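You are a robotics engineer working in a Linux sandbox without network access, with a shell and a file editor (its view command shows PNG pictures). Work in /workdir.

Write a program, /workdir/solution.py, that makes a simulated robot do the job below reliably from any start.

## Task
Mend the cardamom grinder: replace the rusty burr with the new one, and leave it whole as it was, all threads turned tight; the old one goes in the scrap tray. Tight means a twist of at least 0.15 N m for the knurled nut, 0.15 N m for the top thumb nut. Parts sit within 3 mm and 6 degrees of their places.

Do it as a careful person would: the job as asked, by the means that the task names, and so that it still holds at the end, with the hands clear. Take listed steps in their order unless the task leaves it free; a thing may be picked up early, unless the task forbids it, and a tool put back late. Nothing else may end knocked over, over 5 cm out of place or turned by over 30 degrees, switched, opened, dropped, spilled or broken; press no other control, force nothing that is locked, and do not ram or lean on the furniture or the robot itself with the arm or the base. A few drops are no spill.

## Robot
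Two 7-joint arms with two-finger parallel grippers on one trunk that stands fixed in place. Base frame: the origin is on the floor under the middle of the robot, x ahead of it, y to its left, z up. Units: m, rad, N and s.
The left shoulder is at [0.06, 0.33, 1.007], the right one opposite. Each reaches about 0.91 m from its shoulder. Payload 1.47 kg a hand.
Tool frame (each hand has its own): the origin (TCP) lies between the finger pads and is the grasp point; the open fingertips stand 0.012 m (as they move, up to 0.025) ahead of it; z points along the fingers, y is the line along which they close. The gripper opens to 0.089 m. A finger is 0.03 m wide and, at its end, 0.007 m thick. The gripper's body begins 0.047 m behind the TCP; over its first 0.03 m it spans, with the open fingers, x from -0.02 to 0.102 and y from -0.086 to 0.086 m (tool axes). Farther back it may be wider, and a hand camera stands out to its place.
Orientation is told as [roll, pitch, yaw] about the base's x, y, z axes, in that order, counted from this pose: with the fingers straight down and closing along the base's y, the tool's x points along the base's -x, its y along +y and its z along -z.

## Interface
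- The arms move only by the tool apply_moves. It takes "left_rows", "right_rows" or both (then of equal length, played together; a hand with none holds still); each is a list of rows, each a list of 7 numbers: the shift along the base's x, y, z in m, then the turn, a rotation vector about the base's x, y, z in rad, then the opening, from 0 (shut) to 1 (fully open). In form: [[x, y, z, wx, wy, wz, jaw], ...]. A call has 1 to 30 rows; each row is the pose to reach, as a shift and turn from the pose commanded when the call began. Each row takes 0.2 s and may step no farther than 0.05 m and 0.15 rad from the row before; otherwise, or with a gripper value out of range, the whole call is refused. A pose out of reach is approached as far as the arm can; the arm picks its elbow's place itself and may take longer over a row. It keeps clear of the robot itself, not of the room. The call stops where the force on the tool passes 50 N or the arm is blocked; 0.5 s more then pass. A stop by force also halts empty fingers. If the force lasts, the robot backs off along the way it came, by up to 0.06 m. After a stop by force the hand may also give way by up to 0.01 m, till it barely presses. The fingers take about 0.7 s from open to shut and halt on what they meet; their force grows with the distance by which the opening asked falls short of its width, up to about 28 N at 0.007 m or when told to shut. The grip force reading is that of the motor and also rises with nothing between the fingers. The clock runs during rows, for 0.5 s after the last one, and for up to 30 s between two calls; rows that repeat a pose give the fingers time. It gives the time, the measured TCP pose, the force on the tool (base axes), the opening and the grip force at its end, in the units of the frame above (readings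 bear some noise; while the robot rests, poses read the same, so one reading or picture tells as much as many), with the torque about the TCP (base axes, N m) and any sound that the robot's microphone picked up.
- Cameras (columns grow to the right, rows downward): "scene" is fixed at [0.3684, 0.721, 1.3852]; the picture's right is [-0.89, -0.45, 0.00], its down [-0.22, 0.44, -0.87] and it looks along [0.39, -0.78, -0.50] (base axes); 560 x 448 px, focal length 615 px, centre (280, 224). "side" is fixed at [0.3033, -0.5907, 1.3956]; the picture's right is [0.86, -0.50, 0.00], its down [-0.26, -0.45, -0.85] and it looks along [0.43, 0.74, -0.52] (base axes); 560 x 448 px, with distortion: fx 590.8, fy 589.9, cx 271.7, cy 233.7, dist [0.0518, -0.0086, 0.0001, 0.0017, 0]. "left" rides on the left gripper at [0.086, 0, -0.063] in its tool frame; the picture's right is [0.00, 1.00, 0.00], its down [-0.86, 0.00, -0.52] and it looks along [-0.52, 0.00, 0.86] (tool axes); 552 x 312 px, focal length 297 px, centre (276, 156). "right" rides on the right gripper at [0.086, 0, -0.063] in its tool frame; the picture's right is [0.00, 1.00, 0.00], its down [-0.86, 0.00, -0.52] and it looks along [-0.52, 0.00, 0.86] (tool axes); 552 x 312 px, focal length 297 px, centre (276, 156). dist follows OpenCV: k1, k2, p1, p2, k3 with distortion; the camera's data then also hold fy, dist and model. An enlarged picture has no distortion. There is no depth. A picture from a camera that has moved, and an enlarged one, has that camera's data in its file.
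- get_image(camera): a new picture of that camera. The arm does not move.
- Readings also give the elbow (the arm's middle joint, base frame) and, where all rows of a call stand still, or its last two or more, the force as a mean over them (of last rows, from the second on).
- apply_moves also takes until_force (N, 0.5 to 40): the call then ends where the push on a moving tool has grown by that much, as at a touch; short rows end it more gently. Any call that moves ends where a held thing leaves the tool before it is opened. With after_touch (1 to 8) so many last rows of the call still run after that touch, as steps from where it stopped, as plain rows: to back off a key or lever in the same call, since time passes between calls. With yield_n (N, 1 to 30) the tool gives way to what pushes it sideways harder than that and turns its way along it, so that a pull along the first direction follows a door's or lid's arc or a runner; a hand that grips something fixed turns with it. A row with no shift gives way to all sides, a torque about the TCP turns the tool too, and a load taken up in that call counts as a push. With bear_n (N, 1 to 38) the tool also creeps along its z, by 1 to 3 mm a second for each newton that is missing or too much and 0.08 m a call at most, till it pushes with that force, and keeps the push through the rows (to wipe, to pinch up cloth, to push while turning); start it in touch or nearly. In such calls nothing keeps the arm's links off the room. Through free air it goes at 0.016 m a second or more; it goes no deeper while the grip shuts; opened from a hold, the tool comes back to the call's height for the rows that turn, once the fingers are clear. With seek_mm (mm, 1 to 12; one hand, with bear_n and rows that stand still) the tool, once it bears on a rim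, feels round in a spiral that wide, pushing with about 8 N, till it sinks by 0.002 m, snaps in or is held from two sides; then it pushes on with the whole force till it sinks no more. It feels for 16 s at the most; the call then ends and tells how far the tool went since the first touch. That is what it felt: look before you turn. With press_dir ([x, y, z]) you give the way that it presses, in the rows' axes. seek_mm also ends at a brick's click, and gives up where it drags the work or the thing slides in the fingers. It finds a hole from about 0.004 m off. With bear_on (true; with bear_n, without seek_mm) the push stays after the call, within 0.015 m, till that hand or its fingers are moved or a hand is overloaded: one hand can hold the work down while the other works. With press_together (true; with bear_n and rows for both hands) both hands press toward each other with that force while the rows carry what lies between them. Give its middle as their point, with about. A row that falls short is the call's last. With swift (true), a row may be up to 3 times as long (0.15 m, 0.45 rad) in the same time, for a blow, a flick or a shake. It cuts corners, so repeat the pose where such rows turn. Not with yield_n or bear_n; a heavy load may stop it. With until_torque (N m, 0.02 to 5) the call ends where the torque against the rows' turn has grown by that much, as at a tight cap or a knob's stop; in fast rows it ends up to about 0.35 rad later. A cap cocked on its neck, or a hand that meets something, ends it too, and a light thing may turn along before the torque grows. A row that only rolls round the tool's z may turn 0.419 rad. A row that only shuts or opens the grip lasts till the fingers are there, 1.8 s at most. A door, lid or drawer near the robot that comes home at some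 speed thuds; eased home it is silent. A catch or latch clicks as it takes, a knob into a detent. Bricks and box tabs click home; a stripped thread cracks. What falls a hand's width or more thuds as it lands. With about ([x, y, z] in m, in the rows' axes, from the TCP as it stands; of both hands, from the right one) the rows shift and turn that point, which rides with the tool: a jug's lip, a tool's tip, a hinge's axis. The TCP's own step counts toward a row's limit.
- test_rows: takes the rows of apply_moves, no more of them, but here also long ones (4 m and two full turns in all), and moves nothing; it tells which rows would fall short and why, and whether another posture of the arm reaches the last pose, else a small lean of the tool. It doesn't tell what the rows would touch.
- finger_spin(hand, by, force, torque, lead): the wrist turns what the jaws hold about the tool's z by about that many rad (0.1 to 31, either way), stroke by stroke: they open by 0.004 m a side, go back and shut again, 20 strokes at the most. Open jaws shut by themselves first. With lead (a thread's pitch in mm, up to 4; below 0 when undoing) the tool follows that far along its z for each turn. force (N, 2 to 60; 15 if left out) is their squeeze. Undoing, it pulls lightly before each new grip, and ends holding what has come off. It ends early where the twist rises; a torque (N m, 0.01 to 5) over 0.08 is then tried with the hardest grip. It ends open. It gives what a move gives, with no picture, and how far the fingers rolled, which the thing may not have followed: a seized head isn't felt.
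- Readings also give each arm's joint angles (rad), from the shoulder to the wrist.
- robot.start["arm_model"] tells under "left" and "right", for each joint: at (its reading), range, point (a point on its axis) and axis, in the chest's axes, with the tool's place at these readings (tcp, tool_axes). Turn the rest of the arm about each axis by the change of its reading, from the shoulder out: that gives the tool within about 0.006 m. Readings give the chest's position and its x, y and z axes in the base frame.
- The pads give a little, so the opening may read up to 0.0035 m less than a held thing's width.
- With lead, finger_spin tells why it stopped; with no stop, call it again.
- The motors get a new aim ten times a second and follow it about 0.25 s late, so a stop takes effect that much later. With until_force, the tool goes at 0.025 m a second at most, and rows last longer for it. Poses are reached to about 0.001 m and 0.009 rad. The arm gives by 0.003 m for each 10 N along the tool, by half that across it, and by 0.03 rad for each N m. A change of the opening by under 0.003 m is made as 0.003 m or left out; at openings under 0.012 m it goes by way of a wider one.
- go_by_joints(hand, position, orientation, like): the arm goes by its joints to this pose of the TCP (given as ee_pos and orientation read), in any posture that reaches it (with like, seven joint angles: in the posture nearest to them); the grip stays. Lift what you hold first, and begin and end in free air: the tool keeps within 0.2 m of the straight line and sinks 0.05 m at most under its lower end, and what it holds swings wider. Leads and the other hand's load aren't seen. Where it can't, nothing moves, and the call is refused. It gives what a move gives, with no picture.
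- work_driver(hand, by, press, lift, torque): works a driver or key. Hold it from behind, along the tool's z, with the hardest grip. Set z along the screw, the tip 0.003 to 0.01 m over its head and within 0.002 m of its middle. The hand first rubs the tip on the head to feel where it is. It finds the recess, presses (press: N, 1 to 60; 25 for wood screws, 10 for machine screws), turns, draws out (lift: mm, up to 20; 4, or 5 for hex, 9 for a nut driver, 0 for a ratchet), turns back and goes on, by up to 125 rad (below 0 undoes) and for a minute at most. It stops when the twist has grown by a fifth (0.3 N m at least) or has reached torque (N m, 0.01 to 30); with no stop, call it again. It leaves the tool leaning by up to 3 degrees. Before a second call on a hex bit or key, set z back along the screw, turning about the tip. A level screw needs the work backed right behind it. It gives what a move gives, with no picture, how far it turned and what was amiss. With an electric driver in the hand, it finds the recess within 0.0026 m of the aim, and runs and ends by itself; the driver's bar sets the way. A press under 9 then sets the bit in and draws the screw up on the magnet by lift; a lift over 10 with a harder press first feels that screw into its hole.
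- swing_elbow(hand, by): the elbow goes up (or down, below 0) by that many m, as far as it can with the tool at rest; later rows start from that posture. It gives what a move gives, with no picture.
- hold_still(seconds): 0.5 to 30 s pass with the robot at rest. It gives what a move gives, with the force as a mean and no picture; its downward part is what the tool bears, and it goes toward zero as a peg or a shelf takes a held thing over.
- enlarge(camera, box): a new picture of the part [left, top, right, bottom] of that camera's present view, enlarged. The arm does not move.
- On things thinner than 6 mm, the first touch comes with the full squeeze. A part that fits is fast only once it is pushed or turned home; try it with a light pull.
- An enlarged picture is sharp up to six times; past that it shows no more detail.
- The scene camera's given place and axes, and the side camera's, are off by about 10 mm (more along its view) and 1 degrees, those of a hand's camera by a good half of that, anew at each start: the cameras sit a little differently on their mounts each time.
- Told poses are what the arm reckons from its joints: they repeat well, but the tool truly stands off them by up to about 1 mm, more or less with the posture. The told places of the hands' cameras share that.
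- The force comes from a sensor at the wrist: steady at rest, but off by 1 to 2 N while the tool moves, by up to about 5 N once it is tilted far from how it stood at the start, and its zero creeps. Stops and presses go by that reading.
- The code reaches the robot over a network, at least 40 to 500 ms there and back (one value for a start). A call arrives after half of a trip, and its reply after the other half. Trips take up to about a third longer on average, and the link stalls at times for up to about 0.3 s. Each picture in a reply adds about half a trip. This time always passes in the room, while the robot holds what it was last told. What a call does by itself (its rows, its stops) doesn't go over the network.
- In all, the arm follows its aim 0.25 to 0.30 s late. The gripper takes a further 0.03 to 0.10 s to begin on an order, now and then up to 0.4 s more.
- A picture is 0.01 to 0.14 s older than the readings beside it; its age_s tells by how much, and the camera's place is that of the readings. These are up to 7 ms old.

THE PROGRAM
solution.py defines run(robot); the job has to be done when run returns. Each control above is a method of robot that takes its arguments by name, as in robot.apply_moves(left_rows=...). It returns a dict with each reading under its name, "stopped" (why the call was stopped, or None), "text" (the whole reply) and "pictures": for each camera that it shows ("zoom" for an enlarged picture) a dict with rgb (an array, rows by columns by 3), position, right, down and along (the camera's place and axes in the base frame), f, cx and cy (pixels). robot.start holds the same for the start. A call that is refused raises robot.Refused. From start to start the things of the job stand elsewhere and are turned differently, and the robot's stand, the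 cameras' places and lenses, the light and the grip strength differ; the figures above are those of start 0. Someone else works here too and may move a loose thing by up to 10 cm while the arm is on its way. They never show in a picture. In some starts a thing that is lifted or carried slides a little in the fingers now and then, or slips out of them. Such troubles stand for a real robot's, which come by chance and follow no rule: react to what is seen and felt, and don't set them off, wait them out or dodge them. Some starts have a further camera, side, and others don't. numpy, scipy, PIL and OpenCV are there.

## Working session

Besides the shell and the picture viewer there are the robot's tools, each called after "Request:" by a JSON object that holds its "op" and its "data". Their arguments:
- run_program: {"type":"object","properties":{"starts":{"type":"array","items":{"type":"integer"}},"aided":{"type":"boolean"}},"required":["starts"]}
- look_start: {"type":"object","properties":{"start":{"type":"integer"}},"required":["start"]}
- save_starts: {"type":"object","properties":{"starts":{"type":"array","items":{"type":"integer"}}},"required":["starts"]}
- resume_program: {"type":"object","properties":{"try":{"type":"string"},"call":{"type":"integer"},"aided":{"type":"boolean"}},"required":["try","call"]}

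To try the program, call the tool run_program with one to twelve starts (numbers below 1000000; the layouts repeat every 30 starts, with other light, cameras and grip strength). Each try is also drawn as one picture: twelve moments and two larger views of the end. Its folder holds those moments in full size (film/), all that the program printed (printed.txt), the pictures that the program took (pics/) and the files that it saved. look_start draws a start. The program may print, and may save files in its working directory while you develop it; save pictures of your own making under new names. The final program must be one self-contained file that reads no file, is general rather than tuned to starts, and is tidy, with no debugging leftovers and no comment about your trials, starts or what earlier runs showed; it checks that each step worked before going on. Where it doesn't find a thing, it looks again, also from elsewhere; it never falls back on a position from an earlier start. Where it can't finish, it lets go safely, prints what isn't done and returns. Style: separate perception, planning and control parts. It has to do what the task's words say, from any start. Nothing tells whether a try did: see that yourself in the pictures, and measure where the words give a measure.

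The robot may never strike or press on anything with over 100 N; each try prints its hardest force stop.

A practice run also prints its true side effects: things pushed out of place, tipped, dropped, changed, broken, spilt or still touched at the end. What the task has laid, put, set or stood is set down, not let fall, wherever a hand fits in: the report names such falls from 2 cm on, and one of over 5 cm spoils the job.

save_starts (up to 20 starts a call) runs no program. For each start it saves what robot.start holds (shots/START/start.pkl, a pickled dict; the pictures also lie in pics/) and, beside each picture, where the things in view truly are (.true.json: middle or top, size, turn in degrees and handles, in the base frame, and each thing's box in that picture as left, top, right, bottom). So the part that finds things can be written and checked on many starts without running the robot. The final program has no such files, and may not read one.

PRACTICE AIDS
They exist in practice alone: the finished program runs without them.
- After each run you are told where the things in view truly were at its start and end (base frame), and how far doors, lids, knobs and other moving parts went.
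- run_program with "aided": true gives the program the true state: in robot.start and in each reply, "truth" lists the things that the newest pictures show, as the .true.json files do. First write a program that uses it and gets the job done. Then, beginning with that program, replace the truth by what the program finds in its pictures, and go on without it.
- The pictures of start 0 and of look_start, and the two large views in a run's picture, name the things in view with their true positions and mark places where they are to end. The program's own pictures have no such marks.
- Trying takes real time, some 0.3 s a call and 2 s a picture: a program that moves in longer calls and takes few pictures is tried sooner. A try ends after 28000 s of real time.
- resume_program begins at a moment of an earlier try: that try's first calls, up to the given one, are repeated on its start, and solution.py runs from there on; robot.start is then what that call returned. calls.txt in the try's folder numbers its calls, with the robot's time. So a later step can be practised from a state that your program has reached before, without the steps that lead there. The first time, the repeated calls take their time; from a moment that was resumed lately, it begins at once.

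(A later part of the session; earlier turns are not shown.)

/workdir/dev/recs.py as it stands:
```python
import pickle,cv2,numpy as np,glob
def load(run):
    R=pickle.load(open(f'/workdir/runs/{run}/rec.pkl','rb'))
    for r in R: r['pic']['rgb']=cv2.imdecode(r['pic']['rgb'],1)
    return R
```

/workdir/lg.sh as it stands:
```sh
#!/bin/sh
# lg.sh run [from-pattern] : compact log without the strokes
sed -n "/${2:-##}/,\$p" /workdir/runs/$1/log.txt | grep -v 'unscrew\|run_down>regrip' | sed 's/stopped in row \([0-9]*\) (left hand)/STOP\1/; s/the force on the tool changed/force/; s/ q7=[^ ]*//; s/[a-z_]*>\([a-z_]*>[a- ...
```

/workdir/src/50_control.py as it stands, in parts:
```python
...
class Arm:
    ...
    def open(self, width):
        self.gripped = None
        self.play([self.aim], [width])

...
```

```bash
cd /workdir && sed -n 355,376p runs/016_start1/log.txt | cut -c1-230; cat runs/016_start1/calls.txt | sed -n 205,212p; ls runs; python3 - <<'E'
import sys; sys.path.insert(0,'dev')
from recs import *
R=load('016_start1')
import json
for n,t in R[0]['T'].items(): print(n,t)
E
```

```text
195 t=385.6 fit>put_on>lower r11 p=[0.6632, 0.0951, 0.9044] q7=0.017 F=[0.1, 0.4, -0.4] Mz=0.0 w=0.0316  body[0.664, 0.095, 0.82]y-60t0  burr[0.663, 0.095, 0.82]y79t0  ring[0.663, 0.095, 0.816]y-61t0 d nut[0.664, 0.095, 0.883]y92t
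196 t=387.8 fit>put_on>start_thread r8 p=[0.6635, 0.0955, 0.9042] q7=-0.93 F=[0.3, 0.7, -0.5] Mz=-0.01 w=0.0316 d nut[0.664, 0.095, 0.883]y35t0 
197 t=388.9 fit>put_on>let_go>open r1 p=[0.6635, 0.0954, 0.9042] q7=-0.93 F=[0.3, 0.4, -0.2] Mz=-0.01 w=0.0461 
      ~ knurled nut stack e=[-1.2 -1.1 -0.3] yaw=-78.4/35.0 tilt=0.2/0 [  0.    0.  141.5]
198 t=389.9 fit>screw_home r1 p=[0.6636, 0.0957, 0.903] q7=-0.92 F=[0.4, 0.4, -0.3] Mz=-0.01 w=0.0461 
199 t=393.6 fit>screw_home>run_down>regrip>shut_on r12 p=[0.6639, 0.0946, 0.9036] q7=2.623 F=[0.6, -1.1, -0.3] Mz=0.02 w=0.0332 
200 t=397.1 fit>screw_home>run_down r14 p=[0.6638, 0.0951, 0.9026] q7=-2.508 F=[0.4, -0.2, -0.3] Mz=-0.02 w=0.0332 d nut[0.664, 0.095, 0.882]y82t0 
201 t=402.2 fit>screw_home>run_down>regrip>shut_on r16 p=[0.6635, 0.0949, 0.9023] q7=2.522 F=[0.1, 0.1, -0.3] Mz=0.03 w=0.034 opper[0.664, 0.095, 0.842]y-60t0 
202 t=405.7 fit>screw_home>run_down r14 p=[0.6635, 0.0948, 0.9012] q7=-2.517 F=[0.1, 1.0, -0.4] Mz=-0.03 w=0.034 d nut[0.664, 0.095, 0.881]y134t0 
203 t=410.4 fit>screw_home>run_down>regrip>shut_on r16 p=[0.6639, 0.0944, 0.9009] q7=2.522 F=[1.1, 0.1, -0.4] Mz=0.0 w=0.034 
204 t=415.4 fit>screw_home>run_down r14 p=[0.664, 0.0948, 0.8997] q7=-2.531 F=[0.5, 0.2, -0.5] Mz=0.02 w=0.034 d nut[0.664, 0.095, 0.88]y-174t0 
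205 t=420.1 fit>screw_home>run_down>regrip>shut_on r16 p=[0.6637, 0.0947, 0.9002] q7=2.52 F=[0.3, 0.0, -0.5] Mz=0.01 w=0.0332 d nut[0.664, 0.095, 0.88]y-173t0 
206 t=424.4 fit>screw_home>run_down r14 p=[0.6638, 0.0949, 0.8989] q7=-2.515 F=[0.8, 0.3, -0.5] Mz=0.02 w=0.0332 d nut[0.664, 0.095, 0.879]y-122t0 
207 t=429.1 fit>screw_home>run_down>regrip>shut_on r16 p=[0.6639, 0.0945, 0.8993] q7=2.519 F=[0.6, -0.5, 1.2] Mz=0.02 w=0.0316 d nut[0.664, 0.095, 0.879]y-116t0 
208 t=432.9 fit>screw_home>run_down r14 p=[0.664, 0.0951, 0.8985] q7=-2.519 F=[0.7, 0.1, -0.5] Mz=-0.04 w=0.0316 d nut[0.664, 0.095, 0.878]y-64t0 
209 t=437.6 fit>screw_home>run_down>regrip>shut_on r16 p=[0.6636, 0.095, 0.8986] q7=2.52 F=[0.7, 0.3, -0.6] Mz=0.02 w=0.0328 opper[0.663, 0.095, 0.842]y-54t0 
210 t=441.6 fit>screw_home>run_down r14 p=[0.6634, 0.0949, 0.8975] q7=-2.51 F=[0.6, 0.5, -0.3] Mz=0.02 w=0.0328 d nut[0.664, 0.095, 0.877]y-13t0 
211 t=446.4 fit>screw_home>run_down>regrip>shut_on r16 p=[0.6636, 0.0948, 0.8971] q7=2.494 F=[0.6, 0.5, -0.6] Mz=0.01 w=0.0337 
212 t=448.7 fit>screw_home>run_down r8 p=[0.6635, 0.0949, 0.8963] q7=-0.421 F=[-0.1, 1.0, -0.6] Mz=-0.03 w=0.0337 d nut[0.664, 0.095, 0.876]y169t0 
213 t=451.9 fit>screw_home>run_down r21 p=[0.6638, 0.095, 0.896] q7=-1.641 F=[0.3, 0.7, -0.6] Mz=-0.09 w=0.0332 d nut[0.664, 0.095, 0.876]y90t0 stopped in row 13 (left hand): the torque grew by the amount 
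      ~ knurled nut stack e=[-1.2 -1.1 -0.8] yaw=-59.8/90.0 tilt=0.2/0 [  0.   0. 134.]
214 t=453.0 fit>screw_home>tighten>open r1 p=[0.6638, 0.095, 0.8961] q7=-1.632 F=[0.5, 0.5, -0.6] Mz=-0.01 w=0.0432 
205 420.1 s apply_moves
206 424.4 s apply_moves
207 429.1 s apply_moves
208 432.9 s apply_moves
209 437.6 s apply_moves
210 441.6 s apply_moves
211 446.4 s apply_moves
212 448.7 s apply_moves
003_start0
004_start23
005_start23
006_start23
007_start0
007_start23
008_start23
009_start1
009_start23
009_start5
010_start0
010_start12
010_start23
011_start0
011_start22
011_start4
012_start1
012_start10
012_start16
012_start19
012_start2
012_start21
012_start26
012_start27
012_start3
012_start4
012_start5
012_start8
013_start1
014_start1
015_start1
016_start1
cardamom grinder body {'name': 'cardamom grinder body', 'centre': [0.663, 0.095, 0.82], 'size': [0.136, 0.136, 0.166], 'yaw': -60.0, 'tilt': 0, 'foot_top_z': [0.737, 0.903]}
new burr {'name': 'new burr', 'centre': [0.791, 0.07, 0.752], 'size': [0.029, 0.029, 0.031], 'yaw': 70.0, 'tilt': 0, 'foot_top_z': [0.737, 0.768]}
grinding ring {'name': 'grinding ring', 'centre': [0.663, 0.095, 0.816], 'size': [0.046, 0.046, 0.022], 'yaw': -60.0, 'tilt': 0, 'foot_top_z': [0.805, 0.827]}
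grinder hopper {'name': 'grinder hopper', 'centre': [0.663, 0.095, 0.842], 'size': [0.086, 0.086, 0.058], 'yaw': -60.0, 'tilt': 0, 'foot_top_z': [0.813, 0.871]}
grinder crank {'name': 'grinder crank', 'centre': [0.663, 0.065, 0.896], 'size': [0.083, 0.022, 0.03], 'yaw': -90.0, 'tilt': 0, 'foot_top_z': [0.881, 0.911]}
knurled nut {'name': 'knurled nut', 'centre': [0.663, 0.095, 0.876], 'size': [0.034, 0.034, 0.01], 'yaw': -60.0, 'tilt': 0, 'foot_top_z': [0.871, 0.881]}
top thumb nut {'name': 'top thumb nut', 'centre': [0.663, 0.095, 0.903], 'size': [0.024, 0.024, 0.021], 'yaw': -60.0, 'tilt': 0, 'foot_top_z': [0.893, 0.914]}
rusty burr {'name': 'rusty burr', 'centre': [0.663, 0.095, 0.82], 'size': [0.029, 0.029, 0.031], 'yaw': -60.0, 'tilt': 0, 'foot_top_z': [0.805, 0.836]}
scrap {'name': 'scrap', 'top': [0.711, -0.111, 0.741], 'size': [0.084, 0.104], 'yaw': -100.0}
clean tag {'name': 'clean tag', 'centre': [0.61, -0.458, 0.767], 'size': [0.05, 0.004, 0.075], 'yaw': 0.0, 'tilt': 0, 'foot_top_z': [0.73, 0.805]}
dry tag {'name': 'dry tag', 'centre': [0.61, -0.418, 0.767], 'size': [0.05, 0.004, 0.075], 'yaw': 0.0, 'tilt': 0, 'foot_top_z': [0.73, 0.805]}
tag block {'name': 'tag block', 'centre': [0.61, -0.438, 0.735], 'size': [0.072, 0.066, 0.02], 'yaw': -90.0, 'tilt': 0, 'foot_top_z': [0.725, 0.745]}
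```

View /workdir/runs/016_start1/film.png

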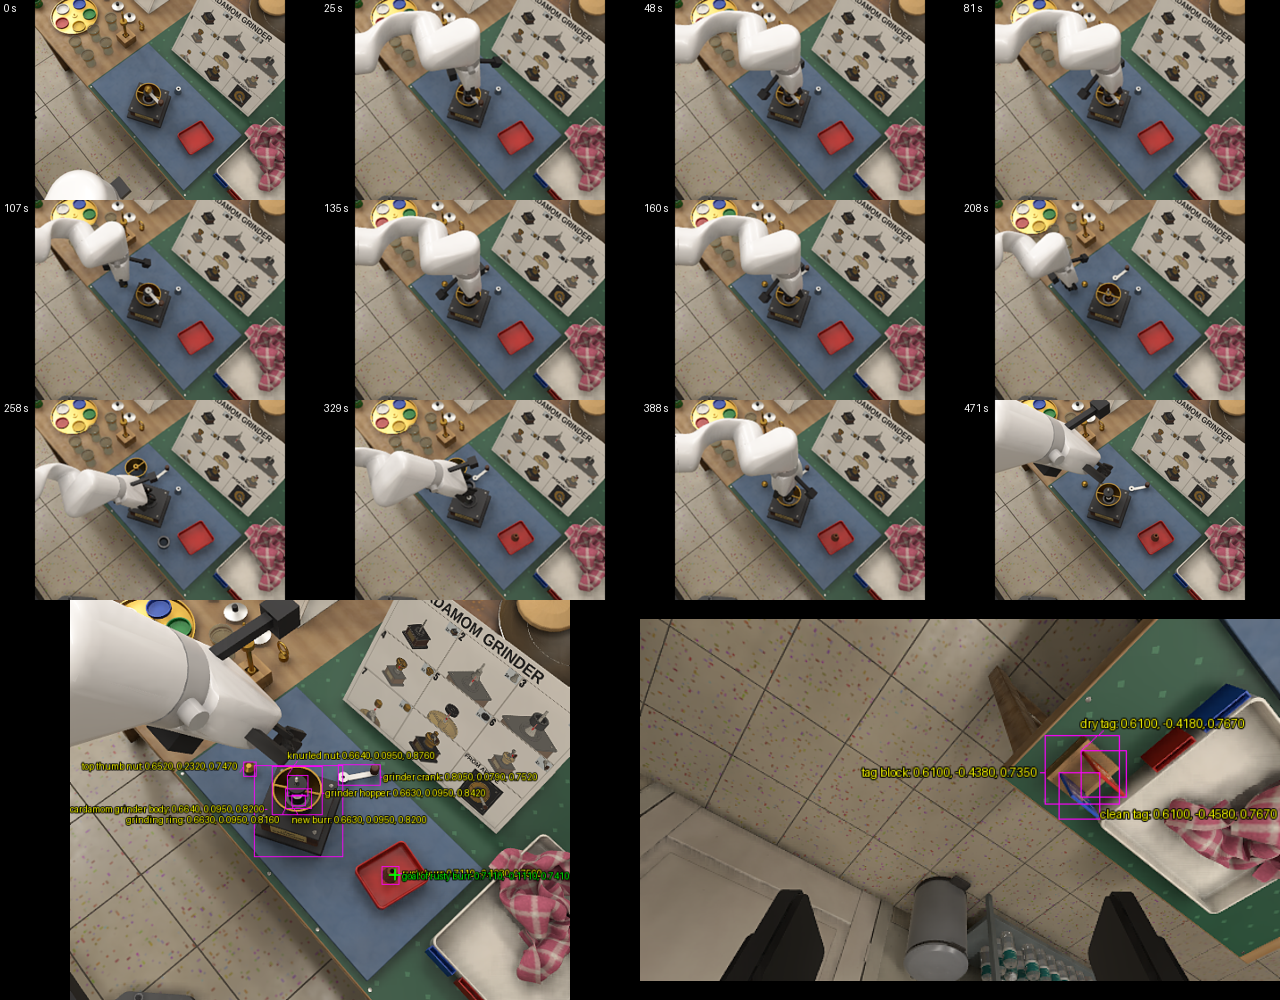

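```bash
cd /workdir && ls runs/010_start12 runs/010_start0 runs/013_start1; for r in 010_start12 010_start0 010_start23 013_start1 015_start1; do echo == $r; grep -o 'opper\[[^]]*\][^ ]*' runs/$r/log.txt 2>/dev/null | uniq | tr '\n' ' ' | cut -c1-700; echo; done; grep -n 'opper\[' runs/016_start1/log.txt | head -5 | cut -c1-250
```

```text
runs/010_start0:
calls.txt
film
film.png
log.txt
pics
printed.txt
rec.pkl
solution.py

runs/010_start12:
calls.txt
film
film.png
log.txt
pics
printed.txt
rec.pkl
solution.py

runs/013_start1:
calls.txt
film
film.png
log.txt
pics
printed.txt
rec.pkl
solution.py
== 010_start12

== 010_start0

== 010_start23

== 013_start1
opper[0.664, 0.095, 0.842]y-60t0 opper[0.663, 0.095, 0.842]y-60t0 opper[0.664, 0.095, 0.842]y-60t0 

== 015_start1

126:70 t=171.4 remove>take_off>unscrew r14 p=[0.6637, 0.0949, 0.9033] q7=2.519 F=[0.0, 0.2, 2.4] Mz=-0.03 w=0.0337 opper[0.663, 0.096, 0.842]y-60t0 d nut[0.663, 0.095, 0.881]y33t0 
161:91 t=221.7 remove>take_off r9 p=[0.6633, 0.0952, 0.9755] q7=-0.62 F=[0.4, 0.4, -2.0] Mz=-0.01 w=0.0201 opper[0.663, 0.096, 0.939]y-60t0 
163:92 t=225.0 remove>park>set_down>travel r11 p=[0.7015, 0.2422, 0.8647] q7=0.115 F=[0.3, 0.1, -1.6] Mz=0.0 w=0.0201 opper[0.701, 0.243, 0.828]y0t0 
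168:94 t=226.6 remove>park>set_down>travel r3 p=[0.7217, 0.2418, 0.815] q7=0.11 F=[0.2, 0.3, -1.5] Mz=-0.01 w=0.0201 opper[0.721, 0.242, 0.778]y0t0 
169:95 t=228.7 remove>park>set_down>lower r6 p=[0.7223, 0.2415, 0.8023] q7=0.11 F=[-0.2, 0.2, -0.1] Mz=0.01 w=0.0201 opper[0.722, 0.242, 0.766]y0t0 stopped in row 6 (left hand): the force on the tool changed  
```

```bash
cd /workdir && python3 - <<'E'
import pickle
for run in ('010_start12','010_start0','010_start23'):
    R=pickle.load(open(f'runs/{run}/rec.pkl','rb'))
    print(run)
    last=None
    for r in R:
        T=r['T'] if isinstance(r['T'],dict) else {t['name']:t for t in r['T']}
        h=T.get('grinder hopper'); c=T.get('grinder crank')
        s=(h and (h['centre'],h['yaw']), c and (c['centre'],c['yaw'],c['tilt']))
        if s!=last: print('  ',r['tag'][:24],s); last=s
E
./lg.sh 016_start1 '## remove crank' 150 | sed -n 1,32p
```

```text
010_start12
   survey (([0.692, 0.173, 0.842], -62.0), ([0.691, 0.143, 0.896], -92.0, 0))
   held top thumb nut (([0.692, 0.173, 0.842], -62.0), ([0.691, 0.142, 0.894], -91.0, 7))
   held grinder crank (([0.692, 0.173, 0.842], -62.0), ([0.691, 0.141, 0.925], -91.0, 7))
   parked grinder crank (([0.692, 0.173, 0.842], -62.0), ([0.794, 0.262, 0.752], 22.0, 0))
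   held grinder hopper (([0.692, 0.173, 0.941], -62.0), ([0.794, 0.262, 0.752], 22.0, 0))
   parked grinder hopper (([0.65, 0.297, 0.766], -4.0), ([0.794, 0.262, 0.752], 22.0, 0))
   pick grinder hopper (([0.679, 0.307, 0.766], -4.0), ([0.794, 0.262, 0.752], 22.0, 0))
   picked grinder hopper (([0.678, 0.307, 0.786], -4.0), ([0.794, 0.262, 0.752], 22.0, 0))
   near grinder hopper (([0.677, 0.199, 0.937], -62.0), ([0.794, 0.262, 0.752], 22.0, 0))
   fitted grinder hopper (([0.692, 0.173, 0.842], -62.0), ([0.794, 0.262, 0.752], 22.0, 0))
   picked grinder crank (([0.692, 0.173, 0.842], -62.0), ([0.794, 0.262, 0.772], 22.0, 0))
   near grinder crank (([0.692, 0.173, 0.842], -62.0), ([0.692, 0.172, 0.922], -91.0, 0))
   fitted grinder crank (([0.692, 0.173, 0.842], -62.0), ([0.692, 0.142, 0.894], -90.0, 7))
   picked top thumb nut (([0.692, 0.173, 0.842], -62.0), ([0.692, 0.142, 0.894], -89.0, 7))
   fitted top thumb nut (([0.692, 0.173, 0.842], -62.0), ([0.687, 0.143, 0.896], -100.0, 0))
010_start0
   survey (([0.728, 0.136, 0.842], -128.0), ([0.7, 0.125, 0.896], -158.0, 0))
   held top thumb nut (([0.728, 0.136, 0.842], -128.0), ([0.699, 0.124, 0.894], -157.0, 7))
   held grinder crank (([0.728, 0.136, 0.842], -128.0), ([0.699, 0.124, 0.925], -157.0, 6))
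   parked grinder crank (([0.728, 0.136, 0.842], -128.0), ([0.677, 0.273, 0.752], 23.0, 0))
   held knurled nut (([0.728, 0.136, 0.842], -127.0), ([0.677, 0.273, 0.752], 23.0, 0))
   held grinder hopper (([0.728, 0.136, 0.941], -127.0), ([0.677, 0.273, 0.752], 23.0, 0))
   parked grinder hopper (([0.789, 0.262, 0.766], 176.0), ([0.677, 0.273, 0.752], 23.0, 0))
   picked grinder hopper (([0.789, 0.262, 0.786], 176.0), ([0.677, 0.273, 0.752], 23.0, 0))
   near grinder hopper (([0.709, 0.112, 0.937], -128.0), ([0.677, 0.273, 0.752], 23.0, 0))
   fitted grinder hopper (([0.728, 0.135, 0.842], -129.0), ([0.677, 0.273, 0.752], 23.0, 0))
   fitted knurled nut (([0.728, 0.135, 0.842], -129.0), ([0.678, 0.273, 0.752], 23.0, 0))
   picked grinder crank (([0.728, 0.135, 0.842], -129.0), ([0.678, 0.273, 0.772], 24.0, 0))
   near grinder crank (([0.728, 0.135, 0.842], -129.0), ([0.708, 0.139, 0.926], -156.0, 0))
   fitted grinder crank (([0.728, 0.135, 0.842], -129.0), ([0.81, -0.006, 0.045], 172.0, 102))
   pick top thumb nut (([0.728, 0.135, 0.842], -129.0), ([0.803, 0.04, 0.01], 17.0, 90))
010_start23
   survey (([0.62, 0.125, 0.842], -76.0), ([0.612, 0.096, 0.896], -106.0, 0))
   held top thumb nut (([0.62, 0.125, 0.842], -76.0), ([0.612, 0.095, 0.894], -105.0, 7))
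## remove crank call 43
 ~ thumb nut e=[-.9 -1. -.5] yaw=-35.9/84.0 tilt=.0/0 
44 t=109.3 sight_on_shaft>travel r8 p=[.6641 .0949 .9452] F=[.1 -.1 -.2] Mz=-.01 w=.0367 
45 pic11 remove>take_off>sight_on_shaft
 track sup=.88 n=515
 track sup=1.00 n=70
 ~ body e=[-.3 -.7 -.9] yaw=-59.6/-60.0 tilt=.1/0 
 ~ crank stack e=[-.4 -1.9 1.9] yaw=-88.7/-89.0 tilt=4.3/7 [ .6 -.5 147.1]
46 t=110.5 take_off>reach_down r1 p=[.6632 .0943 .943] F=[.2 .0 -.1] Mz=-.01 w=.0367 
47 t=113.3 reach_down>lower r11 p=[.6636 .0946 .9106] F=[.2 .1 .1] Mz=.0 w=.0367 
48 t=114.5 take_off>shut_on r1 p=[.6636 .0945 .9109] F=[-.1 .1 .2] Mz=.0 w=.0219 crank[.664 .064 .894]y-89t6 
 ~ load crank [-.1 . 26.4] e=[-.4 -1.9 1.9] yaw=-88.7/-89.0 tilt=4.3/6
49 t=115.8 remove>take_off r3 p=[.6631 .0946 .9373] F=[.4 -.1 -.9] Mz=.0 w=.0219 crank[.664 .064 .92]y-89t6 
 plan_parking {'crank': ([.76 .171] .0) 'grinding ring': ([.6 .201] -.31) 'hopper': ([.61 -.048] -.63) 'knurled nut': ([.72 .211] .31)}
50 t=119.9 set_down>travel r13 p=[.7385 .172 .8258] F=[.6 .2 -.6] Mz=.0 w=.0219 crank[.771 .173 .811]y0t2 cpu=.7
51 pic12 remove>park>set_down
 track sup=.98 n=88
 ground_looks True
 ~ load crank [-.9 -.2 28.1] e=[ .3 -.9 -.1] yaw=-.2/.0 tilt=1.9/2
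52 t=121.6 set_down>travel r3 p=[.7583 .1724 .7768] F=[.2 .2 -.8] Mz=.0 w=.0219 crank[.79 .173 .763]y0t1 
53 t=123.5 set_down>lower r6 p=[.7591 .1718 .7652] F=[.6 .1 .1] Mz=-.01 w=.0219 crank[.791 .172 .752]y0t0 STOP6: force 
54 t=124.6 let_go>open r1 p=[.7583 .1726 .7654] F=[.2 .1 -.2] Mz=.0 w=.0352 
 ~ crank e=[ .3 -1. -.8] yaw=-.3/.0 tilt=.0/0 
55 t=125.7 set_down>rise r2 p=[.7578 .1725 .8147] F=[.2 .1 -.6] Mz=-.01 w=.0352 
56 pic13 remove>park>set_down
 track sup=.99 n=76
## remove knurled nut call 56
 ~ crank e=[-.2 -1.3 -.6] yaw=-.1/.0 tilt=.1/0 
57 t=127.8 sight_on_shaft>travel r5 p=[.6627 .095 .9442] F=[.2 .2 -.3] Mz=.0 w=.0461 
58 pic14 remove>take_off>sight_on_shaft
 track sup=.90 n=534
 track sup=.84 n=86
```

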